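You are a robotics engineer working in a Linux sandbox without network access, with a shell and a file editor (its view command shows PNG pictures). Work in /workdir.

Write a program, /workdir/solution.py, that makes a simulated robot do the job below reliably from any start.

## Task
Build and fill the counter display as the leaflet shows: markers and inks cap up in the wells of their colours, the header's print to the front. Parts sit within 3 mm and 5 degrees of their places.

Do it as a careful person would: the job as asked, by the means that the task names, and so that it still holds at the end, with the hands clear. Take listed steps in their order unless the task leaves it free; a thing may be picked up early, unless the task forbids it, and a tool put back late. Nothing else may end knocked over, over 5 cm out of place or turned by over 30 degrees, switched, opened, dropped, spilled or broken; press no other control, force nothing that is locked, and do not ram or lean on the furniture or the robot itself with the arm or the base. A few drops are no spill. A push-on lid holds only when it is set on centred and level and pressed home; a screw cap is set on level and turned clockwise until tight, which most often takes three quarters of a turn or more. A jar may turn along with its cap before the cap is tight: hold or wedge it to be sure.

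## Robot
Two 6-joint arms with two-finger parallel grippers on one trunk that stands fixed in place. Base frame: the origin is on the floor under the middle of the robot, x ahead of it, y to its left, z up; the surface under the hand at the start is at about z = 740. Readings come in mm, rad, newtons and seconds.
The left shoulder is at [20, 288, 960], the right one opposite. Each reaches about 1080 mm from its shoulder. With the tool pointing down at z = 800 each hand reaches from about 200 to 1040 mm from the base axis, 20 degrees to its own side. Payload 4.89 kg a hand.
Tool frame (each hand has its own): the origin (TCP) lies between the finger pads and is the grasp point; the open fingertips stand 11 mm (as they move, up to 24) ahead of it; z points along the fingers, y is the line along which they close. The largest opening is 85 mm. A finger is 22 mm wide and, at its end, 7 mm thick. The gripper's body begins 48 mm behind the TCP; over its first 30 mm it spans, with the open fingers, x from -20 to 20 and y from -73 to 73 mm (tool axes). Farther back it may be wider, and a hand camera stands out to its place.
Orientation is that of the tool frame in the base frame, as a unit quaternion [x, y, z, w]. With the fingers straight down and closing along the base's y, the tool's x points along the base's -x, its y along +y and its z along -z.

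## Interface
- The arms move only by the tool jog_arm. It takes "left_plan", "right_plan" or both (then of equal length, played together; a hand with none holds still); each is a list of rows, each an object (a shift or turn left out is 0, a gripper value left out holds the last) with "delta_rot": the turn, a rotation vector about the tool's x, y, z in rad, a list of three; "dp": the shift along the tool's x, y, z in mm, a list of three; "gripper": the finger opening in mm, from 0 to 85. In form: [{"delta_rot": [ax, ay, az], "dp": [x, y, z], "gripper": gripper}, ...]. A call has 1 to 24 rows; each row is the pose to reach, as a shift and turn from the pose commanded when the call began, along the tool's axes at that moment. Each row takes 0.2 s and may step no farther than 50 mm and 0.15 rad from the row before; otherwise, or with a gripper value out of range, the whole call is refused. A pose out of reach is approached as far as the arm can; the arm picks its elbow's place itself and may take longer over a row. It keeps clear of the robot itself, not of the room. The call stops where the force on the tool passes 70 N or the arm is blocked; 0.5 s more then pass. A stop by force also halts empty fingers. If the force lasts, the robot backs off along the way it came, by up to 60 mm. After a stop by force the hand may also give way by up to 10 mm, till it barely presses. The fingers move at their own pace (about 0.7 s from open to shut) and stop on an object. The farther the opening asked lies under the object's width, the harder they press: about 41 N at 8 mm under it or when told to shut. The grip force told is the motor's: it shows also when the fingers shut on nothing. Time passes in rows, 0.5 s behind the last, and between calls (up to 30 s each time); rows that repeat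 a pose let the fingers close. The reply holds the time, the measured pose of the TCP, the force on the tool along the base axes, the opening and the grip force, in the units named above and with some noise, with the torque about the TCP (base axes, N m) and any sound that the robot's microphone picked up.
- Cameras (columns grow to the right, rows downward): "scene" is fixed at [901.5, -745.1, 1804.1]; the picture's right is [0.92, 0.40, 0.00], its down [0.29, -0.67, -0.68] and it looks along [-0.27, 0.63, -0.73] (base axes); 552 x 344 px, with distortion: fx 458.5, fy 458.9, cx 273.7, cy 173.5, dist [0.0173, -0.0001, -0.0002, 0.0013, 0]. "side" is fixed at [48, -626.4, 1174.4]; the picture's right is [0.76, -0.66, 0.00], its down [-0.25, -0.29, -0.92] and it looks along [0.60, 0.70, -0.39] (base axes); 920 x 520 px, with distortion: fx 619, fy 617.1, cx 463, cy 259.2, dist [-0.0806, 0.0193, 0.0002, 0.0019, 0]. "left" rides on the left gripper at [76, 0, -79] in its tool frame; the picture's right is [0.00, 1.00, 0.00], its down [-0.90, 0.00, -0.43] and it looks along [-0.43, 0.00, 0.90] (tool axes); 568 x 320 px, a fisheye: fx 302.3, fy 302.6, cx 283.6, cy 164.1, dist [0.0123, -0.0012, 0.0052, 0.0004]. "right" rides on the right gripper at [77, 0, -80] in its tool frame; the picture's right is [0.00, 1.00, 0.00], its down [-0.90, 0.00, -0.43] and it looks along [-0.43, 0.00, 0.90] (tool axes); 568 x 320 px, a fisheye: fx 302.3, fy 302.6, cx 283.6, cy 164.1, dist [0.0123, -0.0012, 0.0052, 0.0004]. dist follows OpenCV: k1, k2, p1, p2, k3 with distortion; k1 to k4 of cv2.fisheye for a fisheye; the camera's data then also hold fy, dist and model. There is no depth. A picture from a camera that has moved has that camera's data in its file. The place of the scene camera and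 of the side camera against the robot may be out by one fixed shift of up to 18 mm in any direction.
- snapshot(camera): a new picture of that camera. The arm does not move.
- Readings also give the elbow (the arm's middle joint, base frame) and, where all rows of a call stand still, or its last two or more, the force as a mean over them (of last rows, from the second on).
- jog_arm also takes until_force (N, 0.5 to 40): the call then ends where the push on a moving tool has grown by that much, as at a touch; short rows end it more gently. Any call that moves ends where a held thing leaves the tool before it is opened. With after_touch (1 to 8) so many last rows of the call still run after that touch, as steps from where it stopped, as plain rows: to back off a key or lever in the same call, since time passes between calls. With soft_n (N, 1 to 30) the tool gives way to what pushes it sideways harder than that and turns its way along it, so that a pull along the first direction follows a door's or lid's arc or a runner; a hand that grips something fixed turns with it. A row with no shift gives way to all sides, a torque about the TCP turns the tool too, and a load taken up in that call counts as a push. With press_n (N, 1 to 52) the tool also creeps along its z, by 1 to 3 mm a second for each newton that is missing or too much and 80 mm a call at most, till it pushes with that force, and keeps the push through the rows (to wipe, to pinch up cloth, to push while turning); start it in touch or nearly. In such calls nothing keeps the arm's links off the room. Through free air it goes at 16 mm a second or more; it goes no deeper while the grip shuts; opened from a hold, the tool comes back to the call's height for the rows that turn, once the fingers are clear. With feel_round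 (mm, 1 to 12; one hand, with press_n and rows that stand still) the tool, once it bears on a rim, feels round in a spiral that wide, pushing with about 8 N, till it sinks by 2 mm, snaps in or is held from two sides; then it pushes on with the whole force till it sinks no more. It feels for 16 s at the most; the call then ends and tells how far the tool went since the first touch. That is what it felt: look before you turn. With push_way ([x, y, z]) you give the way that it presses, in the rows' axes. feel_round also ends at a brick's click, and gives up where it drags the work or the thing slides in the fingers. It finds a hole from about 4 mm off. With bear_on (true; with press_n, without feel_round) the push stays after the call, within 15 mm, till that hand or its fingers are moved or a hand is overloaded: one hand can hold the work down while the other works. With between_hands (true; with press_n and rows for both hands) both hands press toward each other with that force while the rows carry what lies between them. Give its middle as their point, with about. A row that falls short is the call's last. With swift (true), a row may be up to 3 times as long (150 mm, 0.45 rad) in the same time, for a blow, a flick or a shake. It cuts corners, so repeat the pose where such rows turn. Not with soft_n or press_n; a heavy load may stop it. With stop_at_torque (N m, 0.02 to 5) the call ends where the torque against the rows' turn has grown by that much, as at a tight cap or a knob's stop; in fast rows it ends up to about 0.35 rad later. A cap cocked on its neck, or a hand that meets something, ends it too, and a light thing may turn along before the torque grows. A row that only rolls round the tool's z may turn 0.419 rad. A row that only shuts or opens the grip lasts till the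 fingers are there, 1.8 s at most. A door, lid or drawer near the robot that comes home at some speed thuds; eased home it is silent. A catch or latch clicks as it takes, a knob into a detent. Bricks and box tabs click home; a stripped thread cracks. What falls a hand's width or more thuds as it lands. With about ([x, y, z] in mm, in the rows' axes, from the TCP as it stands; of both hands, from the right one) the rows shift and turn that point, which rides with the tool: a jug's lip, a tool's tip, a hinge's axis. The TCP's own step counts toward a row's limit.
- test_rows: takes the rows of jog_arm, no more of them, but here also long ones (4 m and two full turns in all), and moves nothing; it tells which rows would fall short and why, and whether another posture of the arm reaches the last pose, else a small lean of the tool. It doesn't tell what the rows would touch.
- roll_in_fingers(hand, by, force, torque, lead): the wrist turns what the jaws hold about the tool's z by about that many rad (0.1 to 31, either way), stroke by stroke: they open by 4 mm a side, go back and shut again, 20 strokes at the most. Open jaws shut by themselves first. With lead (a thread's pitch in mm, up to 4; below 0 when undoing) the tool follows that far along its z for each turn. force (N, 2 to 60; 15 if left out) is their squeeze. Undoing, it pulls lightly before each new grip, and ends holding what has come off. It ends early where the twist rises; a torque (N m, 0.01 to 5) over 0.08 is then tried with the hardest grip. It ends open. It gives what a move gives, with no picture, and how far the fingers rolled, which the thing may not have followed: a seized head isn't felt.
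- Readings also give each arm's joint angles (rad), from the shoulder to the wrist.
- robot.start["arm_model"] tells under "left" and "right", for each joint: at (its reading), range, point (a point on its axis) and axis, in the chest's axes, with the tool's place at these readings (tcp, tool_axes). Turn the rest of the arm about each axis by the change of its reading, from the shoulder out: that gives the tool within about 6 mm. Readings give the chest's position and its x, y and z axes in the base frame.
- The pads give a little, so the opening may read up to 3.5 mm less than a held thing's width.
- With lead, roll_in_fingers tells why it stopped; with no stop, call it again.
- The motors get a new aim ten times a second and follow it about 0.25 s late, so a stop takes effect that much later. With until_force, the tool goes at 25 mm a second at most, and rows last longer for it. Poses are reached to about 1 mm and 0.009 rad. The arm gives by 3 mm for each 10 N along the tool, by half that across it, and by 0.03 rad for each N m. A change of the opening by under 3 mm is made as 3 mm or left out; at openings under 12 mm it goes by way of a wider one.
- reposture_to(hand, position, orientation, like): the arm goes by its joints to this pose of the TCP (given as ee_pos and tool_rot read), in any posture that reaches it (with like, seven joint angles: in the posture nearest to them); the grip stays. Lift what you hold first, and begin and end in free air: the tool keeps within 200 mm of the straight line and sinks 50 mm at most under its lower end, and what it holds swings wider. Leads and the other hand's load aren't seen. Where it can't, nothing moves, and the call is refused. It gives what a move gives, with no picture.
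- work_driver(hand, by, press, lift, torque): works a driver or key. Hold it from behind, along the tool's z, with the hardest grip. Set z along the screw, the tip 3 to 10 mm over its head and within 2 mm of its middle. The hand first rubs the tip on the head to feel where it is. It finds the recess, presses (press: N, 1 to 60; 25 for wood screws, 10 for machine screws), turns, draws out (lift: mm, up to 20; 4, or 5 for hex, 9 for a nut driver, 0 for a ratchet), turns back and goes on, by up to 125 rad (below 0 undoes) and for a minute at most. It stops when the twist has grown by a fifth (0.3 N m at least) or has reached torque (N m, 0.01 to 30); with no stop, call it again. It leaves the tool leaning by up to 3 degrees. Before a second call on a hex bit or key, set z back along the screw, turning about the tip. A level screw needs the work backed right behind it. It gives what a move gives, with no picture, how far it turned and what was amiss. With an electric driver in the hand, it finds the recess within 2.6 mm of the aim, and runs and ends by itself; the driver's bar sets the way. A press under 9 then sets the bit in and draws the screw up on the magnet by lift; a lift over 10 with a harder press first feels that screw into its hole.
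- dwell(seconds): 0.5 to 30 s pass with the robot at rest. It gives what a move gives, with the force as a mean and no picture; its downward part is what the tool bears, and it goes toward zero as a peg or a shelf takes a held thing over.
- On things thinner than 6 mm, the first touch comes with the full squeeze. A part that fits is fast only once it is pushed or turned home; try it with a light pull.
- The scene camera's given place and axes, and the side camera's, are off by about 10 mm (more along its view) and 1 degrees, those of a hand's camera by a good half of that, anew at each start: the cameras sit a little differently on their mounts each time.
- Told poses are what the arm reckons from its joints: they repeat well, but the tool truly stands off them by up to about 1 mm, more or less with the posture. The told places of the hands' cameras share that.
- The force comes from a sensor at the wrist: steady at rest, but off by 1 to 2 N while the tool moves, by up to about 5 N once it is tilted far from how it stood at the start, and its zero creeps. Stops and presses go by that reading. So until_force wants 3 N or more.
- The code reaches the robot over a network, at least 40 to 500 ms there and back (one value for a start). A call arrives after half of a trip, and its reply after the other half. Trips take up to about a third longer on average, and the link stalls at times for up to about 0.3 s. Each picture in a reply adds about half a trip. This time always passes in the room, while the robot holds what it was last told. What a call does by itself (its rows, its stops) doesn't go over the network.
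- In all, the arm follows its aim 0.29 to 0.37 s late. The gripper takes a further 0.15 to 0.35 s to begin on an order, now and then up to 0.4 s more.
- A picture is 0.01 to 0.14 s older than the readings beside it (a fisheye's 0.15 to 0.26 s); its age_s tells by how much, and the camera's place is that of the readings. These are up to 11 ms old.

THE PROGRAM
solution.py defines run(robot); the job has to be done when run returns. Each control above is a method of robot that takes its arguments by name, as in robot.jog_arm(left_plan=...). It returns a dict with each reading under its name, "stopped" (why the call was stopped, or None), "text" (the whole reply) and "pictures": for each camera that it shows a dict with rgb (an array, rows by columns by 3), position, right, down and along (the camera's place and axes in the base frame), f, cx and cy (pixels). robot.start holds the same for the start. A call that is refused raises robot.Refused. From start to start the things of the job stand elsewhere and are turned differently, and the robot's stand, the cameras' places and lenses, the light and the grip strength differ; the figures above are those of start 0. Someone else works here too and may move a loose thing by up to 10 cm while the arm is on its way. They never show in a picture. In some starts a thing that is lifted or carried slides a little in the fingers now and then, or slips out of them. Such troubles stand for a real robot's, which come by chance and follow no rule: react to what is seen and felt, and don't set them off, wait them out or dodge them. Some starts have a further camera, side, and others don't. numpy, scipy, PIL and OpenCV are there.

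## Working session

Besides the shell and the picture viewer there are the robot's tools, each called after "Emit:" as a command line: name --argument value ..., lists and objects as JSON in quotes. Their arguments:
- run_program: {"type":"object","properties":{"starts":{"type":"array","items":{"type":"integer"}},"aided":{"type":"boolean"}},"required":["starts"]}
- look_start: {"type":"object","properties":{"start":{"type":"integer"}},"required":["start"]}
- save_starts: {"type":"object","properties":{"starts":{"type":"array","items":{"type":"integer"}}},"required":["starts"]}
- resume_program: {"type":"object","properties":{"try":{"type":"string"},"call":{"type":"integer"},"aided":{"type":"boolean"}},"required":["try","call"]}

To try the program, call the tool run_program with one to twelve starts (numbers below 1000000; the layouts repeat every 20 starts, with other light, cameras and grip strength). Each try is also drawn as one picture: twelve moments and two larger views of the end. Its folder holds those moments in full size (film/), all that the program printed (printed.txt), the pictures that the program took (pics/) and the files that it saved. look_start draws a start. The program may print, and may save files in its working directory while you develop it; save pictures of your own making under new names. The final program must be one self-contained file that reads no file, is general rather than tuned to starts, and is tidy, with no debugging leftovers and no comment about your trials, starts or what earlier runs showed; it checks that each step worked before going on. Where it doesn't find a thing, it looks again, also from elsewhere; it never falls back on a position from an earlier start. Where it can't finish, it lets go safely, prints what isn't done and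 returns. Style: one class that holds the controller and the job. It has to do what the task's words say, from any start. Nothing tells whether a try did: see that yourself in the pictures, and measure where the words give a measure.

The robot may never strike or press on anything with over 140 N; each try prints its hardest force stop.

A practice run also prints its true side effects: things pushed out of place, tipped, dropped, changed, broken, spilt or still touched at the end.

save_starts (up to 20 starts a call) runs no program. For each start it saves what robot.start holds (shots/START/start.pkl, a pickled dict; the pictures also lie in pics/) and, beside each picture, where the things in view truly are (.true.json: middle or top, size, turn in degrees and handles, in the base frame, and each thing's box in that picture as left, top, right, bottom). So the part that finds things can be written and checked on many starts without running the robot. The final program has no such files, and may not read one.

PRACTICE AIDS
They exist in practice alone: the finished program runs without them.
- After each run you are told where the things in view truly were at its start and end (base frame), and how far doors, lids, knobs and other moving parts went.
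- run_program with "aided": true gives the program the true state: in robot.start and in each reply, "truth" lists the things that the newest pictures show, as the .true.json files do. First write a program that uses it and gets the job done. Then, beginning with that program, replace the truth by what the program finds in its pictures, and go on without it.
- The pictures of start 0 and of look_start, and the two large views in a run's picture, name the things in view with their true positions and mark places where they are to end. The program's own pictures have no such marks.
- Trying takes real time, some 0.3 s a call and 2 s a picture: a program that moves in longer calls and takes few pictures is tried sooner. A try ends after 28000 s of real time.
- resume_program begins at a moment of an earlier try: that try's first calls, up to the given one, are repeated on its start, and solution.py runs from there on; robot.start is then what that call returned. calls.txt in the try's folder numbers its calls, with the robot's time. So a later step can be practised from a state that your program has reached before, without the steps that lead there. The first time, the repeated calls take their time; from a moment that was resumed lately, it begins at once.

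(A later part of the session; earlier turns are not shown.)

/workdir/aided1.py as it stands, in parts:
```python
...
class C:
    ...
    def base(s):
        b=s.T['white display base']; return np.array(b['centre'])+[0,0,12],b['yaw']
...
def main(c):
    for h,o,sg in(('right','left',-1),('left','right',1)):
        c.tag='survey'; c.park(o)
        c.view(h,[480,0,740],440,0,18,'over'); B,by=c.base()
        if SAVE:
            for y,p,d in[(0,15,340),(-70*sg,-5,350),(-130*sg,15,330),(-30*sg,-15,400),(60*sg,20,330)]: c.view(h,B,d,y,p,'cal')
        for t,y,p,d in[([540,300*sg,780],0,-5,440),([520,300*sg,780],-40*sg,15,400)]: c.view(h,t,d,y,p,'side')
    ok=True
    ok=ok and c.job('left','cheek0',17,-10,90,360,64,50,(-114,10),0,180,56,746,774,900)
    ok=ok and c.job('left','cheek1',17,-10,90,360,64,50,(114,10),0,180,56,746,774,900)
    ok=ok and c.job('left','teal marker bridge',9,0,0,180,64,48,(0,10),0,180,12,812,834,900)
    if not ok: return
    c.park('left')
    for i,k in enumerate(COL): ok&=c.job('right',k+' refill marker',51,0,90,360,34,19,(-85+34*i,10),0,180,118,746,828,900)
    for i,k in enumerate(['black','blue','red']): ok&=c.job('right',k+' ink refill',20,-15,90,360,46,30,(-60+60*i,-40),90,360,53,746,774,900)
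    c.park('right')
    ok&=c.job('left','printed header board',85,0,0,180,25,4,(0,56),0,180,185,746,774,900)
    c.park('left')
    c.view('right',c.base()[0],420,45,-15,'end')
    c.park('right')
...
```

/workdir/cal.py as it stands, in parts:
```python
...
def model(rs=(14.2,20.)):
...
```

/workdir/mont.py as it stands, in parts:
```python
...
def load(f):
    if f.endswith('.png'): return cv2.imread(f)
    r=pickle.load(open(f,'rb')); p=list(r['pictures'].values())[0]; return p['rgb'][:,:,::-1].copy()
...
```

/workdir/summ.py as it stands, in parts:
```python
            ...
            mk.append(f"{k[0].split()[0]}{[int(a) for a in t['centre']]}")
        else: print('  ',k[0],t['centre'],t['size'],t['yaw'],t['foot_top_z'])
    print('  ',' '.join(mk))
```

```bash
mkdir -p /workdir/src; cd /workdir; cat > src/a_head.py <<'E'
"""Builds and fills the marker counter display.

Order of the leaflet: two cheeks, the bridge, six markers, three inks, the header.
Every part has a small solid model. Parts are found by their colours in the hand
cameras' pictures, and their poses are then fitted to the edges seen there.
Lengths are in mm, angles in degrees unless a name says otherwise.
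"""
from itertools import product
from types import SimpleNamespace as Record

import cv2
import numpy as np
from scipy.optimize import least_squares
from scipy.spatial import ConvexHull
from scipy.spatial.transform import Rotation

HANDS = ("left", "right")
UP = np.array([0.0, 0.0, 1.0])
TABLE_Z = 740.0
BASE_TOP = 24.0
WELL_FLOOR = 6.0
BRIDGE_SEAT = 72.0
MARKER_WELLS = dict(black=-85, blue=-51, green=-17, orange=17, red=51, purple=85)
INK_WELLS = dict(black=-60, blue=0, red=60)

# Weights of red, green and blue whose sum is higher inside a thing of that colour.
CONTRAST = dict(
    white=(0.34, 0.33, 0.33), black=(-0.34, -0.33, -0.33), teal=(-1, 0.5, 0.5),
    red=(1, -0.5, -0.5), green=(-0.5, 1, -0.5), blue=(-0.8, -0.2, 1),
    orange=(0.8, 0.2, -1), purple=(0.4, -1, 0.6))
# Middle and half width of each colour's hue.
HUES = dict(teal=(187, 15), red=(358, 14), green=(136, 24), blue=(217, 15),
            orange=(28, 12), purple=(279, 26))


def frame(position=(0, 0, 0), yaw=0.0, pitch=0.0, roll=0.0):
    """The 4 x 4 pose at a position, turned about z, then y, then x."""
    pose = np.eye(4)
    pose[:3, :3] = Rotation.from_euler("ZYX", [yaw, pitch, roll], degrees=True).as_matrix()
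    pose[:3, 3] = position
    return pose


def twist(step):
    """The pose given by a shift and a rotation vector (rad)."""
    pose = np.eye(4)
    pose[:3, :3] = Rotation.from_rotvec(step[3:]).as_matrix()
    pose[:3, 3] = step[:3]
    return pose


def untwist(pose):
    return np.r_[pose[:3, 3], Rotation.from_matrix(pose[:3, :3]).as_rotvec()]


def inverse(pose):
    back = np.eye(4)
    back[:3, :3] = pose[:3, :3].T
    back[:3, 3] = -pose[:3, :3].T @ pose[:3, 3]
    return back


def apply(pose, points):
    return np.asarray(points, float) @ pose[:3, :3].T + pose[:3, 3]


def unit(vectors):
    return vectors / (np.linalg.norm(vectors, axis=-1, keepdims=True) + 1e-12)


def angle(a, b):
    return np.degrees(np.arccos(np.clip(unit(a) @ unit(b), -1, 1)))


def yaw_of(pose):
    return np.degrees(np.arctan2(pose[1, 0], pose[0, 0]))


def spread(shift, turn):
    """Standard deviations of a pose: three shifts and three turns."""
    return np.r_[shift, np.radians(turn)]


# ---------------------------------------------------------------- models

def outline(half_x, half_y=None):
    """Corners of a rectangle, or of a circle if only a radius is given."""
    if half_y is None:
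        turns = np.linspace(0, 2 * np.pi, 24, endpoint=False)
        return 1.006 * half_x * np.c_[np.cos(turns), np.sin(turns)]
    return np.array([(1, 1), (-1, 1), (-1, -1), (1, -1)]) * [half_x, half_y]


def solid(colour, *sections, at=(0, 0)):
    """A convex solid through level sections (z, radius) or (z, half x, half y)."""
    corners = np.vstack([np.c_[outline(*size) + at, np.full(len(outline(*size)), z)]
                         for z, *size in sections])
    planes = np.unique(ConvexHull(corners).equations.round(5), axis=0)
    middle = (corners.min(0) + corners.max(0)) / 2
    return Record(colour=colour, corners=corners, planes=planes, middle=middle,
                  radius=np.linalg.norm(corners - middle, axis=1).max())


def mark(colour, place, *size, hole=False):
    """A printed patch of a colour, or a hole in that colour, on the face z = 0 of place."""
    flat = outline(*size)
    return Record(colour=colour, hole=hole, facing=place[:3, 2],
                  corners=apply(place, np.c_[flat, np.zeros(len(flat))]))


def base_model():
    marks = [mark(c, frame((x, 10, BASE_TOP)), 14.4) for c, x in MARKER_WELLS.items()]
    marks += [mark(c, frame((x, -40, BASE_TOP)), 20.4) for c, x in INK_WELLS.items()]
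    marks += [mark("white", frame((x, 10, BASE_TOP)), 3.25, 25.3, hole=True) for x in (-114, 114)]
    marks += [mark("white", frame((0, 56, BASE_TOP)), 80.4, 2.3, hole=True)]
    return [solid("white", (0, 130, 70), (BASE_TOP, 130, 70))], marks


def cheek_model():
    return [solid("teal", (0, 23.8, 1.8), (3, 25, 3), (66, 25, 3)),
            solid("teal", (66, 14, 3), (74, 14, 3), (78, 12, 1.5))], []


def bridge_model():
    marks = []
    for z, roll in ((6, 0), (0, 180)):
        marks += [mark("teal", frame((x, 0, z), roll=roll), 10, hole=True)
                  for x in MARKER_WELLS.values()]
        marks += [mark("teal", frame((x, 0, z), roll=roll), 3.7, 14.7, hole=True)
                  for x in (-114, 114)]
    return [solid("teal", (0, 128, 24), (6, 128, 24))], marks


def marker_model(colour):
    return [solid(colour, (0, 7.8), (3, 9), (84, 9)),
            solid("white", (84, 9.2), (90, 9.2)),
            solid(colour, (90, 9.5), (132, 9.5), (135, 8))], []


def ink_model(colour):
    return [solid(colour, (0, 13.8), (3, 15), (16, 15)),
            solid("white", (16, 15.1), (38, 15.1)),
            solid(colour, (38, 15), (42, 15), (51, 9)),
            solid(colour, (51, 9.5), (67, 9.5))], []


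def header_model():
    marks = [mark("teal", frame((0, -2, 175), roll=90), 85, 19)]
    for i, colour in enumerate(MARKER_WELLS):
        marks.append(mark(colour, frame(((i - 2.5) * 31.6, -2, 146), roll=90), 15.8, 6))
    return [solid("white", (0, 78, 1), (3, 80, 2), (18, 80, 2)),
            solid("white", (18, 100, 2), (170, 100, 2), (200, 86, 2))], marks


def hand_model(opening):
    """The fingers, their links, the gripper's body, the wrist and the camera, in the tool frame."""
    tip = 24 - 13 * (opening / 85) ** 2.5
    solids = [solid(None, (-78, 20, 48), (-48, 20, 48)),
              solid(None, (-142, 44), (-78, 44)),
              solid(None, (-290, 60), (-142, 52))]
    for side in (-1, 1):
        pad, link = side * (opening / 2 + 4), side * (opening / 2 + 16)
        solids.append(solid(None, (tip - 38, 11.5, 4), (tip, 11.5, 4), at=(0, pad)))
        solids.append(solid(None, (-60, 20, 16), (tip - 42, 20, 16), (tip - 30, 12, 10), at=(0, link)))
    return solids
E
cat > src/b_vision.py <<'E'
    # ------------------------------------------------------------ pictures

    def make_view(self, picture, hand, tool, opening):
        """A hand camera's picture with its corrected pose and what hides parts of it."""
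        axes = Rotation.from_matrix(np.array([picture[k] for k in ("right", "down", "along")]).T)
        told = twist(np.r_[picture["position"], axes.as_rotvec()])
        rgb = picture["rgb"].astype(np.float32) / 255
        return Record(hand=hand, told=told, pose=told @ self.mount[hand], rgb=rgb,
                      light=cv2.GaussianBlur(rgb ** 2.2, (0, 0), 0.6), masks={},
                      focal=np.array([picture["f"], picture["fy"]]),
                      centre=np.array([picture["cx"], picture["cy"]]),
                      lens=np.array(picture["dist"]), tool=tool, fingers=hand_model(opening)[3:])

    @staticmethod
    def project(view, points, pose=None):
        seen = apply(inverse(view.pose if pose is None else pose), points)
        radius = np.hypot(seen[..., 0], seen[..., 1]) + 1e-9
        theta = np.minimum(np.arctan2(radius, seen[..., 2]), 1.4)
        bent = theta * np.polyval(np.r_[view.lens[::-1], 1], theta ** 2)
        return seen[..., :2] * (bent / radius)[..., None] * view.focal + view.centre

    @staticmethod
    def in_picture(view, pixels, border=0):
        height, width = view.rgb.shape[:2]
        return ((pixels >= border) & (pixels <= np.array([width, height]) - 1 - border)).all(-1)

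    @staticmethod
    def sample(image, pixels):
        pixels = pixels.astype(np.float32)
        return cv2.remap(image, pixels[..., 0], pixels[..., 1], cv2.INTER_LINEAR,
                         borderMode=cv2.BORDER_REPLICATE)

    @staticmethod
    def entry(piece, pose, eye, points, grown=0.0):
        """Where the rays from eye enter a solid: 1 is at their points, inf a miss."""
        back = inverse(pose)
        start = apply(back, eye)
        rays = apply(back, points) - start
        hit = np.full(len(points), np.inf)
        near = np.linalg.norm(np.cross(unit(rays), piece.middle - start), axis=1) < piece.radius + grown
        if near.any():
            outside = piece.planes[:, :3] @ start + piece.planes[:, 3] - grown
            rate = rays[near] @ piece.planes[:, :3].T + 1e-12
            reach = -outside / rate
            first = np.where(rate < 0, reach, 0).max(1)
            last = np.where(rate > 0, reach, np.inf).min(1)
            hit[near] = np.where((first < last) & (last > 0), first, np.inf)
        return hit

    # ------------------------------------------------------------ fitting to edges

    def contour(self, body, pose, view):
        """Points on a body's edges that a view can show, in the body's frame.

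        Each has a tangent, a direction out of its colour and that colour's name.
        """
        eye = apply(inverse(pose), view.pose[:3, 3])
        loops = []
        for piece in body.solids:
            rays = piece.corners - eye
            ahead = unit(piece.middle - eye)
            across = unit(np.cross(ahead, np.eye(3)[np.argmin(abs(ahead))]))
            depth = np.maximum(rays @ ahead, 1.0)
            flat = np.c_[rays @ across, rays @ np.cross(ahead, across)] / depth[:, None]
            order = cv2.convexHull(flat.astype(np.float32), returnPoints=False)[:, 0]
            loops.append((piece.corners[order], piece.colour, 1, piece))
        for patch in body.marks:
            if patch.facing @ unit(eye - patch.corners.mean(0)) > 0.25:
                loops.append((patch.corners, patch.colour, -1 if patch.hole else 1, None))
        points, tangents, outward, colours, owners = [], [], [], [], []
        for corners, colour, sign, piece in loops:
            closed = np.vstack([corners, corners[:1]])
            sides = np.diff(closed, axis=0)
            seen = np.linalg.norm(np.diff(unit(closed - eye), axis=0), axis=1) * view.focal[0]
            ends = np.r_[0, np.cumsum(seen)]
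            steps = np.arange(1.5, ends[-1], 3.5)
            side = np.searchsorted(ends, steps) - 1
            spots = closed[side] + sides[side] * ((steps - ends[side]) / seen[side])[:, None]
            normal = unit(np.cross(sides[side], spots - eye))
            normal *= sign * np.sign(((spots - corners.mean(0)) * normal).sum(1))[:, None]
            points.append(spots)
            tangents.append(unit(sides[side]))
            outward.append(normal)
            colours += [colour] * len(spots)
            owners += [id(piece)] * len(spots)
        points, tangents, outward = map(np.vstack, (points, tangents, outward))
        colours, owners = np.array(colours), np.array(owners)

        world, eye = apply(pose, points), view.pose[:3, 3]
        keep = self.in_picture(view, self.project(view, world), 4)
        distance = np.linalg.norm(world - eye, axis=1)
        beside = apply(pose, points + outward * (2 * distance / view.focal[0])[:, None])
        within = apply(pose, points - outward * (0.7 * distance / view.focal[0])[:, None])
        in_front = 1 - 1.5 / distance
        for piece in view.fingers:
            keep &= self.entry(piece, view.tool, eye, world, 1.5) > in_front
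        behind, backdrop = np.full(len(points), np.inf), np.full(len(points), "", object)
        for piece, place in [(s, pose) for s in body.solids] + self.scenery(body):
            other = owners != id(piece)
            own = any(piece is s for s in body.solids)
            if not own:
                keep &= self.entry(piece, place, eye, world, 1.0) > 1 - 5 / distance
            else:
                keep &= (owners == id(None)) | ~other | (self.entry(piece, place, eye, within) > in_front - 6 / distance)
            hit = np.where(other, self.entry(piece, place, eye, beside), np.inf)
            backdrop[hit < behind] = piece.colour
            behind = np.minimum(behind, hit)
        keep &= (owners == id(None)) | (backdrop != colours)
        return points[keep], tangents[keep], outward[keep], colours[keep]

    def match_edges(self, view, points, tangents, outward, colours, reach):
        """For each contour point: the image's normal, the edge found along it, and whether one was."""
        pixels = self.project(view, points)
        along = unit(self.project(view, points + 0.2 * tangents) - pixels)
        normals = np.c_[along[:, 1], -along[:, 0]]
        normals *= np.sign(((self.project(view, points + outward) - pixels) * normals).sum(1))[:, None]
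        steps = np.arange(-reach - 1, reach + 1.1, 0.5)
        line = pixels[:, None] + steps[None, :, None] * normals[:, None]
        light = sum(self.sample(view.light, line + k * along[:, None]) for k in (-1, 0, 1)) / 3
        weights = np.array([CONTRAST[c] for c in colours], np.float32)[:, None]
        change = light[:, :-2] - light[:, 2:]
        seen = (light + 1e-4) ** (1 / 2.2)
        fall = ((seen[:, :-2] - seen[:, 2:]) * weights).sum(-1)
        steep = np.linalg.norm(change, axis=-1)
        peak = (steep[:, 1:-1] >= steep[:, :-2]) & (steep[:, 1:-1] > steep[:, 2:])
        merit = np.where(peak & (fall[:, 1:-1] > 0.018), np.sqrt(abs(fall[:, 1:-1])), 0)
        merit *= np.exp(-0.5 * (steps[2:-2] / reach) ** 2)
        best, rows = merit.argmax(1) + 1, np.arange(len(points))
        before, top, after = (steep[rows, best + k] for k in (-1, 0, 1))
        offset = steps[best + 1] + 0.25 * (before - after) / np.minimum(before - 2 * top + after, -1e-9)
        return normals, pixels + normals * offset[:, None], merit.max(1) > 0

    def fit(self, body, views, start, sigma, reaches=(6, 4, 2.5, 2), axes=None):
        """Fits a body's pose to the edges in the views.

        sigma says how far it may stray from start, in the frame axes (its own if None).
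        The result tells the share of the contour that lies on edges, and their count.
        """
        axes = start if axes is None else axes
        local, step = inverse(axes) @ start, np.zeros(6)
        result = Record(pose=start, share=0.0, count=0)
        for reach in reaches:
            matches, total = [], 0
            for view in views:
                points, tangents, outward, colours = self.contour(body, result.pose, view)
                total += len(points)
                if len(points):
                    turn = result.pose[:3, :3].T
                    normals, edges, found = self.match_edges(
                        view, apply(result.pose, points), tangents @ turn, outward @ turn, colours, reach)
                    matches.append((view, points[found], normals[found], edges[found]))
            if sum(len(m[1]) for m in matches) < 12:
                return Record(pose=start, share=0.0, count=0)

            def misses(trial):
                pose = axes @ twist(trial) @ local
                return np.concatenate([((self.project(v, apply(pose, p)) - e) * n).sum(1)
                                       for v, p, n, e in matches])

            miss = misses(step)
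            nudges = np.diag([0.1] * 3 + [0.001] * 3)
            slope = np.array([(misses(step + n) - miss) / n.sum() for n in nudges]).T
            change = np.zeros(6)
            for scale in np.geomspace(reach / 2, max(0.4, reach / 6), 6):
                weight = 1 / (1 + ((miss + slope @ change) / scale) ** 2) / (2.5 * scale) ** 2
                system = slope.T @ (slope * weight[:, None]) + np.diag(sigma ** -2.0)
                change = -np.linalg.solve(system, slope.T @ (weight * miss) + step / sigma ** 2)
            step = step + change
            count = int((abs(misses(step)) < 0.9).sum())
            result = Record(pose=axes @ twist(step) @ local, share=count / total, count=count)
        return result

    # ------------------------------------------------------------ finding the base

    def base_guesses(self, view):
        """Poses at which the base's top correlates best with a view."""
        cell, half = 2.5, 64
        xs, ys = np.arange(100, 900, cell), np.arange(-560, 560, cell)
        grid = np.stack([*np.meshgrid(xs, ys), np.full((len(ys), len(xs)), TABLE_Z + BASE_TOP)], -1)
        pixels = self.project(view, grid)
        plan = self.sample(cv2.GaussianBlur(view.rgb, (0, 0), 1), pixels)
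        grey = np.median(plan[self.in_picture(view, pixels)], axis=0)
        plan = plan / grey
        plan[~self.in_picture(view, pixels)] = 1
        paints = dict(white=(0.6, 0.6, 0.6), black=(0.35, 0.35, 0.35), blue=(0.4, 0.9, 1.5),
                      green=(0.5, 1.25, 0.7), orange=(1.6, 1.1, 0.5), red=(1.5, 0.5, 0.5),
                      purple=(0.85, 0.5, 1.1))
        fine = np.ones((8 * half, 8 * half, 3), np.float32)

        def paint(corners, colour):
            spots = np.round(corners[:, :2] * 4 / cell + 4 * half - 0.5).astype(np.int32)
            cv2.fillConvexPoly(fine, spots, colour)

        paint(outline(130, 70), (1.6, 1.6, 1.6))
        for patch in self.base.marks:
            paint(patch.corners, paints[patch.colour])
            if not patch.hole:
                paint(0.72 * patch.corners + 0.28 * patch.corners.mean(0), (0.7, 0.7, 0.7))

        def features(image):
            image = cv2.GaussianBlur(image.astype(np.float32), (0, 0), 1)
            level = image.mean(-1, keepdims=True)
            image = level + 2.5 * (image - level)
            return image - cv2.GaussianBlur(image, (0, 0), 8)

        pattern = features(cv2.resize(fine, (2 * half, 2 * half), interpolation=cv2.INTER_AREA))
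        plan = features(plan)
        guesses = []
        for yaw in range(0, 360, 5):
            turn = cv2.getRotationMatrix2D((half - 0.5, half - 0.5), -yaw, 1)
            score = cv2.matchTemplate(plan, cv2.warpAffine(pattern, turn, pattern.shape[:2]), cv2.TM_CCORR)
            _, best, _, (col, row) = cv2.minMaxLoc(score)
            guesses.append((best, xs[col] + (half - 0.5) * cell, ys[row] + (half - 0.5) * cell, yaw))
        return [frame((x, y, TABLE_Z), yaw) for _, x, y, yaw in sorted(guesses, reverse=True)[:3]]

    def solve_mount(self, sightings):
        """A camera's true place on its hand, from the base's poses fitted in several views.

        Returns the correction, the base's pose and the worst view's miss in pixels.
        """
        spots = np.array(list(product((-110, 0, 110), (-50, 50), (BASE_TOP,))))
        seen = [self.project(view, apply(pose, spots)) for view, pose in sightings]
        first = sightings[0][1]
        flat = frame((*first[:2, 3], TABLE_Z), yaw_of(first))

        def misses(x):
            points = apply(flat @ twist(x[6:]), spots)
            return np.array([self.project(view, points, view.told @ twist(x[:6])) - pixels
                             for (view, _), pixels in zip(sightings, seen)])

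        sigma = np.r_[spread((10, 10, 15), (1, 1, 1)), spread((99, 99, 1), (0.05, 0.05, 99))]
        x = least_squares(lambda x: np.r_[misses(x).ravel() / 0.7, x / sigma], np.zeros(12), x_scale=sigma).x
        worst = np.sqrt((misses(x) ** 2).sum(-1).mean(-1)).max()
        return twist(x[:6]), flat @ twist(x[6:]), worst
E
cat > off.py <<'E'
import pickle,time,sys
exec(open('/workdir/src/a_head.py').read()+'\nclass Vis:\n'+open('/workdir/src/b_vision.py').read())
np.set_printoptions(suppress=True,linewidth=160,precision=2)
def body(name,m,colour=None,kind=None): return Record(name=name,solids=m[0],marks=m[1],pose=None,colour=colour,kind=kind)
class Off(Vis):
    def __init__(s,f):
        s.L=pickle.load(open(f,'rb')); s.mount={h:np.eye(4) for h in HANDS}; s.base=body('base',base_model()); s.others=[]
    def scenery(s,b): return [(p,o.pose) for o in s.others if o is not b and o.pose is not None for p in o.solids]
    def view(s,i):
        e=s.L[i]; p=dict(e['pic']); p['rgb']=cv2.imdecode(p['rgb'],1); h=e['hand']
        T=twist(np.r_[e['st'][h+'_ee_pos'],Rotation.from_quat(e['st'][h+'_tool_rot']).as_rotvec()])
        return s.make_view(p,h,T,e['st'][h+'_opening'])
    def calib(s,verbose=False):
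        for h in HANDS:
            idx=[i for i,e in enumerate(s.L) if e['hand']==h and e['tag'] in('survey:over','survey:cal')]
            sig=[]
            for i in idx:
                v=s.view(i); t=time.time()
                G=s.base_guesses(v) if not sig else [B]
                t1=time.time()
                r=max((s.fit(s.base,[v],g,spread((10,10,15),(1,1,4)),(9,6,4,2.5,2)) for g in G),key=lambda r:r.count)
                sig.append((v,r.pose)); s.mount[h],B,w=s.solve_mount(sig)
                if verbose: print(i,round(r.share,2),r.count,round(t1-t,2),round(time.time()-t1,2),round(w,2))
            T=s.L[0]['truth']['white display base']
            s.B=B
            if verbose is not None: print(h,'mount',untwist(s.mount[h])*[1,1,1,57.3,57.3,57.3],'err',B[:3,3]-T['centre']+[0,0,12],round(yaw_of(B)-T['yaw'],2),'worst',round(w,2))
    def draw(s,v,items,sc=2,crop=None):
        im=cv2.resize((v.rgb*255).astype(np.uint8),None,fx=sc,fy=sc,interpolation=cv2.INTER_CUBIC)
        for b,pose in items:
            P,T,O,C=s.contour(b,pose,v)
            if not len(P): continue
            R=pose[:3,:3].T
            n,e,f=s.match_edges(v,apply(pose,P),T@R,O@R,C,2); q=s.project(v,apply(pose,P))
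            for a,ok in zip(q,f&(abs(((q-e)*n).sum(1))<.9)):
                cv2.circle(im,tuple(np.round((a+.5)*sc-.5).astype(int)),1,(0,255,0) if ok else (255,0,255),-1)
        im=im[::-1,::-1,::-1]
        if crop: im=im[crop[1]*sc:crop[3]*sc,crop[0]*sc:crop[2]*sc]
        return im.copy()
RUNS=['runs/006_start0']+[f'runs/007_start{i}' for i in(1,2,3,4,9,17)]
if __name__=='__main__':
    for k,f in enumerate(RUNS):
        o=Off(f+'/log.pkl'); print(f); o.calib(k==0); pickle.dump(o.mount,open(f+'/mount.pkl','wb'))
E
time python3 off.py
```

```text
runs/006_start0
8 0.98 411 1.41 0.14 0.06
9 1.0 527 0.0 0.06 0.1
10 0.93 455 0.0 0.06 0.08
11 1.0 545 0.0 0.07 0.11
12 0.98 407 0.0 0.07 0.22
13 1.0 543 0.0 0.08 0.23
left mount [ -1.09  -4.25 -14.51  -0.07  -0.     0.17] err [-0.74  1.02 -0.12] -0.43 worst 0.23
0 0.97 422 1.36 0.14 0.06
1 1.0 551 0.0 0.06 0.09
2 1.0 512 0.0 0.07 0.11
3 1.0 566 0.0 0.08 0.18
4 1.0 438 0.0 0.08 0.19
5 1.0 571 0.0 0.09 0.26
right mount [-3.27 -3.14  3.91  0.08  0.37 -0.45] err [-0.03  0.4  -0.42] -0.49 worst 0.26
runs/007_start1
left mount [ 4.6   1.71 -1.51  0.12 -0.19  0.29] err [ 0.59 -0.76 -0.6 ] 0.21 worst 0.26
right mount [-1.45  1.18 -5.29  0.06 -0.13 -0.17] err [ 0.31 -0.81 -0.11] -0.08 worst 0.18
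runs/007_start2
left mount [-0.9  -4.77 -6.29 -0.13  0.35  0.09] err [ 0.64  1.16 -1.12] 0.38 worst 0.25
right mount [ 3.3   2.36 -9.11 -0.39 -0.22 -0.3 ] err [ 1.59 -0.04 -0.14] 0.21 worst 0.23
runs/007_start3
left mount [ 5.71  5.43  4.7  -0.59  0.11 -0.32] err [-0.84 -0.99 -0.46] -0.29 worst 0.21
right mount [ 1.63 -2.28 -4.84 -0.58 -0.01  0.74] err [-1.4   0.39  0.11] -0.25 worst 0.18
runs/007_start4
left mount [ 5.4  -6.18  0.22  0.09  0.2   0.22] err [-0.22 -0.51 -0.51] -0.23 worst 0.43
right mount [ 0.6   0.05 12.46  0.04 -0.26  0.2 ] err [-1.    0.3  -0.12] -0.26 worst 0.32
runs/007_start9
left mount [-0.23  1.04  4.93 -0.31  0.02  0.28] err [-1.1  -0.15 -1.11] -0.07 worst 0.35
right mount [ 1.9   3.34 12.23 -0.5   0.05 -0.07] err [-1.41  1.11 -0.5 ] -0.35 worst 0.28
runs/007_start17
left mount [ 2.98 -7.8   2.61 -0.19  0.3  -0.6 ] err [-0.74  0.21 -0.47] 0.11 worst 0.16
right mount [-2.47  7.35  7.15  0.01 -0.12 -0.23] err [-0.19  1.06  0.18] -0.18 worst 0.34
real	0m20.099s
user	0m19.732s
sys	0m0.316s
```

```bash
cd /workdir; cat > meas.py <<'E'
from off import *
from vis import grid
o=Off('runs/006_start0/log.pkl'); o.mount=pickle.load(open('runs/006_start0/mount.pkl','rb'))
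def pv(n,h,run='003'):
    r=pickle.load(open(f'runs/{run}_start0/{n}.pkl','rb')); return o.make_view(r['pictures'][h],h,frame((0,0,5000)),85)
def ortho(v,c,u,w,W,H,res):
    a,b=np.meshgrid((np.arange(int(W/res))+.5)*res-W/2,H/2-(np.arange(int(H/res))+.5)*res)
    q=o.project(v,np.array(c)+a[...,None]*np.array(u)+b[...,None]*np.array(w)).astype(np.float32)
    return cv2.remap((v.rgb*255).astype(np.uint8),q[...,0],q[...,1],cv2.INTER_CUBIC)
if __name__=='__main__':
    a=ortho(pv('m1','right'),[607.7,-239.7,824],[0,-1,0],UP,40,140,.2)
    b=ortho(pv('i1','right'),[452.2,-283.5,784],[0,-1,0],UP,50,140,.2)
    c=ortho(pv('k2','left'),[665.3,351,904],[0,-1,0],UP,220,140,.2)
    cv2.imwrite('m.png',np.hstack([grid(a,.2),grid(b,.2),grid(c,.2)])[:,:,::-1])
E
python3 meas.py
```

```text
(no output)
```

View /workdir/m.png

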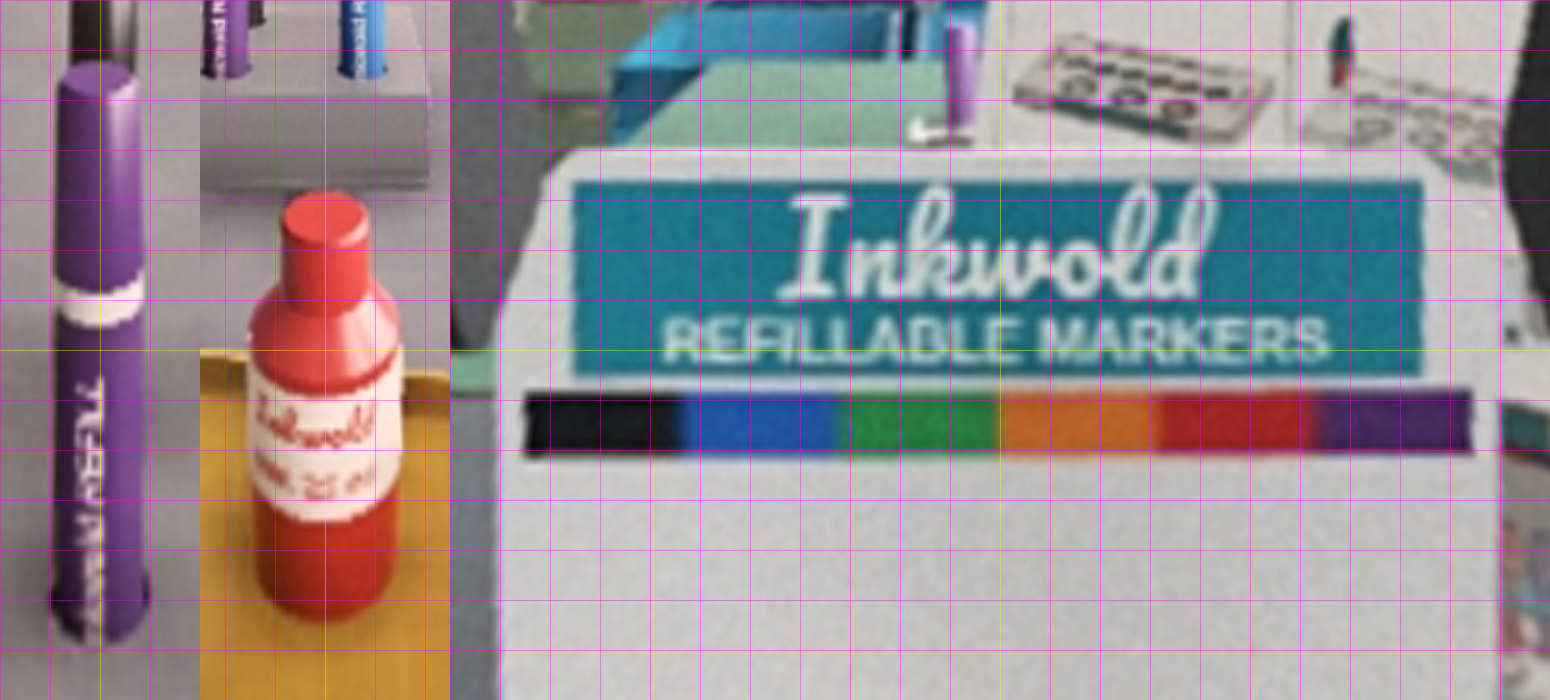

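```bash
cd /workdir; cat > shape.py <<'E'
from meas import *
from scipy.spatial import cKDTree
def shapefit(make,x,inst,iters=4,prior=1.5):
    x=np.array(x,float); x0=x.copy()
    for it in range(iters):
        J=[];Rr=[]
        for I in inst:
            o=I['o']; b=body('b',make(x,I['c'])); 
            r=o.fit(b,I['v'],I['p0'],I['s'],(5,3,2.5)); pose=r.pose; I['r']=r
            Js=[];Jp=[];rs=[]
            bs=[body('b',make(x+.2*e,I['c'])) for e in np.eye(len(x))]
            for v in I['v']:
                P,T,O,C=o.contour(b,pose,v); R=pose[:3,:3].T
                if len(P)<5: continue
                n,e,f=o.match_edges(v,apply(pose,P),T@R,O@R,C,2.5); n,e,P=n[f],e[f],P[f]; C=C[f]
                q=o.project(v,apply(pose,P)); r0=((q-e)*n).sum(1); cols=[]
                for b2 in bs:
                    P2,T2,O2,C2=o.contour(b2,pose,v); q2=o.project(v,apply(pose,P2)); a=unit(o.project(v,apply(pose,P2+.2*T2))-q2); n2=np.c_[a[:,1],-a[:,0]]
                    n2*=np.sign(((o.project(v,apply(pose,P2+O2))-q2)*n2).sum(1))[:,None]
                    d,j=cKDTree(np.c_[q2,n2*10]).query(np.c_[q,n*10]); dd=((q2[j]-q)*n2[j]).sum(1)/.2
                    cols.append(np.where((d<3.5)&(abs(dd)<4),dd,0))
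                Js.append(np.array(cols).T); rs.append(r0)
                Jp.append(np.array([((o.project(v,apply(pose@twist(k),P))-q)*n).sum(1)/k.sum() for k in np.diag([.1]*3+[.001]*3)]).T)
            Js,Jp,rs=np.vstack(Js),np.vstack(Jp),np.concatenate(rs); w=1/(1+(rs/.6)**2)
            A=Jp.T@(Jp*w[:,None])+np.diag(I['s']**-2.); Bm=Jp.T@(Js*w[:,None]); cur=untwist(inverse(I['p0'])@pose)
            gp=Jp.T@(w*rs)+cur/I['s']**2
            J.append(Js.T@(Js*w[:,None])-Bm.T@np.linalg.solve(A,Bm)); Rr.append(Js.T@(w*rs)-Bm.T@np.linalg.solve(A,gp))
        H=sum(J)+np.eye(len(x))/prior**2; x-=np.linalg.solve(H,sum(Rr)+(x-x0)/prior**2)
        print(x,'share',np.mean([I['r'].share for I in inst]).round(3))
    print('sd',np.sqrt(np.diag(np.linalg.inv(H))))
    return x
def tp(t): 
    return frame((*t['centre'][:2],t['foot_top_z'][0]),t['yaw'])
def insts(name,col,pitch=1.5):
    out=[]
    for f in RUNS[:4]+RUNS[6:]:
        oo=Off(f+'/log.pkl'); oo.mount=pickle.load(open(f+'/mount.pkl','rb'))
        for c in col:
            n=name.replace('#',c); idx=[i for i,e in enumerate(oo.L) if e['tag'] in(n+':pre',n+':at')]
            h=oo.L[idx[0]]['hand']
            if 'header' in n: idx=[i for i,e in enumerate(oo.L) if e['tag'] in('survey:side','cheek0:pre','cheek1:pre') and e['hand']=='left']
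            vs=[oo.view(i) for i in idx]
            out.append(dict(o=oo,c=c,v=vs,p0=tp(oo.L[idx[0]]['truth'][n]),s=spread((2,2,.4),(pitch,pitch,1))))
            if 'header' not in n and 'bridge' not in n:
                i=[i for i,e in enumerate(oo.L) if e['tag']==n+':lift'][0]
                out.append(dict(o=oo,c=c,v=[oo.view(i)],p0=tp(oo.L[i]['truth'][n]),s=spread((.7,.7,.7),(.4,.4,1))))
    return out
k=sys.argv[1]
if k=='m':
    shapefit(lambda x,c:([solid(c,(0,x[0]),(3,x[1]),(x[2],x[1])),solid('white',(x[2],x[3]),(x[4],x[3])),solid(c,(x[4],x[5]),(130,x[6]),(x[7],x[8]))],[]),[8,9,88.4,9.2,95,9.2,8.5,135,7.8],insts('# refill marker',['green','red','purple']))
if k=='i':
    shapefit(lambda x,c:([solid(c,(0,x[0]),(3,x[1]),(x[2],x[1])),solid('white',(x[2],x[3]),(x[4],x[3])),solid(c,(x[4],x[1]),(x[5],x[1]),(x[6],x[7])),solid(c,(x[6],x[7]),(x[8],x[7]))],[]),[14,15,16,15.1,38,43,52,8.7,67],insts('# ink refill',['blue','red']))
if k=='k':
    shapefit(lambda x,c:([solid('teal',(0,x[0],1.8),(3,x[1],3),(x[2],x[1],3)),solid('teal',(x[2],x[3],3),(x[4],x[3],3),(x[5],x[6],1.5))],[]),[23.8,25,66,14,74,78,12],insts('cheek#',['0','1']))
if k=='h':
    def mk(x,c):
        marks=[mark('teal',frame((0,-2,x[0]),roll=90),x[1],x[2])]+[mark(cc,frame(((i-2.5)*2*x[5],-2,x[3]),roll=90),x[5],x[4]) for i,cc in enumerate(MARKER_WELLS)]
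        return [solid('white',(18,x[6],2),(x[7],x[6],2),(194,x[8],2),(x[9],x[10],2))],marks
    shapefit(mk,[174.5,85,19.5,145,6.5,15.8,100,166,91,200,85],insts('printed header board',['']))
E
for k in m i; do (python3 shape.py $k | tail -3 > sh_$k.txt) & done; wait; for k in k h; do (python3 shape.py $k | tail -3 > sh_$k.txt) & done; wait; tail sh_*.txt
```

```text
==> sh_h.txt <==
[173.93  85.26  19.85 144.01   6.62  15.76 100.14 167.15  91.78 199.39  84.36] share 0.744
[173.92  85.27  19.85 143.99   6.62  15.75 100.15 167.11  91.73 199.38  84.39] share 0.743
sd [0.21 0.16 0.1  0.19 0.09 0.06 0.08 1.29 0.56 0.23 0.99]

==> sh_i.txt <==
[14.28 15.03 17.82 15.21 37.58 43.75 51.19  8.89 66.14] share 0.443
[14.45 15.04 18.23 15.23 37.52 43.9  51.36  8.94 65.86] share 0.456
sd [0.09 0.03 0.14 0.03 0.1  0.2  0.25 0.03 0.09]

==> sh_k.txt <==
[24.25 25.03 65.62 14.05 72.99 77.29 11.92] share 0.746
[24.29 25.03 65.62 14.05 72.95 77.29 11.93] share 0.747
sd [0.43 0.03 0.09 0.04 0.17 0.1  0.09]

==> sh_m.txt <==
[  8.1    9.1   90.63   8.95  96.6    9.29   8.67 134.04   7.47] share 0.648
[  8.12   9.09  90.78   8.96  96.74   9.31   8.66 134.01   7.38] share 0.659
sd [0.19 0.03 0.13 0.06 0.11 0.04 0.04 0.11 0.07]
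```

```bash
cd /workdir; python3 - <<'E'
import re
s=open('src/a_head.py').read()
s=s.replace("""    return [solid(colour, (0, 7.8), (3, 9), (84, 9)),
            solid("white", (84, 9.2), (90, 9.2)),
            solid(colour, (90, 9.5), (132, 9.5), (135, 8))], []""","""    return [solid(colour, (0, 8.1), (3, 9.1), (91.3, 9.1)),
            solid("white", (91.3, 9.1), (97.3, 9.1)),
            solid(colour, (97.3, 9.3), (130, 8.7), (134.7, 7.4))], []""")
s=s.replace("""    return [solid(colour, (0, 13.8), (3, 15), (16, 15)),
            solid("white", (16, 15.1), (38, 15.1)),
            solid(colour, (38, 15), (42, 15), (51, 9)),
            solid(colour, (51, 9.5), (67, 9.5))], []""","""    return [solid(colour, (0, 14), (3, 15), (19, 15)),
            solid("white", (19, 15.2), (42, 15.2)),
            solid(colour, (42, 15), (44.5, 15), (52, 9)),
            solid(colour, (52, 8.9), (66.6, 8.9))], []""")
s=s.replace("""frame((0, -2, 175), roll=90), 85, 19)""","""frame((0, -2, 174.5), roll=90), 85.2, 19.9)""").replace("""(i - 2.5) * 31.6, -2, 146), roll=90), 15.8, 6)""","""(i - 2.5) * 31.5, -2, 144.6), roll=90), 15.75, 6.6)""")
s=s.replace("""(170, 100, 2), (200, 86, 2))""","""(167.5, 100, 2), (194.5, 91.6, 2), (200, 84.4, 2))""").replace("(74, 14, 3)","(73.6, 14, 3)")
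open('src/a_head.py','w').write(s)
E
cat > ov.py <<'E'
from off import *
f='runs/007_start1'
o=Off(f+'/log.pkl'); o.mount=pickle.load(open(f+'/mount.pkl','rb'))
def tp(t): return frame((*t['centre'][:2],t['foot_top_z'][0]),t['yaw'])
ims=[]
for n,m,tags in [('red ink refill',ink_model('red'),['pre','lift','hover']),('green refill marker',marker_model('green'),['pre','lift','hover']),('black refill marker',marker_model('black'),['lift','hover']),('cheek0',cheek_model(),['pre','hover'])]:
    for t in tags:
        i=[i for i,e in enumerate(o.L) if e['tag']==n+':'+t][0]; v=o.view(i); b=body('b',m)
        r=o.fit(b,[v],tp(o.L[i]['truth'][n]),spread((2,2,1),(1,1,1))); print(n,t,round(r.share,2),r.count)
        ims.append(o.draw(v,[(b,r.pose)],2,(194,0,374,250)))
cv2.imwrite('m.png',np.vstack([np.hstack(ims[:5]),np.hstack(ims[5:])]))
E
python3 ov.py
```

```text
red ink refill pre 0.69 81
red ink refill lift 0.65 86
red ink refill hover 0.56 73
green refill marker pre 0.81 64
green refill marker lift 0.87 79
green refill marker hover 0.97 85
black refill marker lift 0.8 71
black refill marker hover 0.87 78
cheek0 pre 0.65 58
cheek0 hover 0.72 74
```

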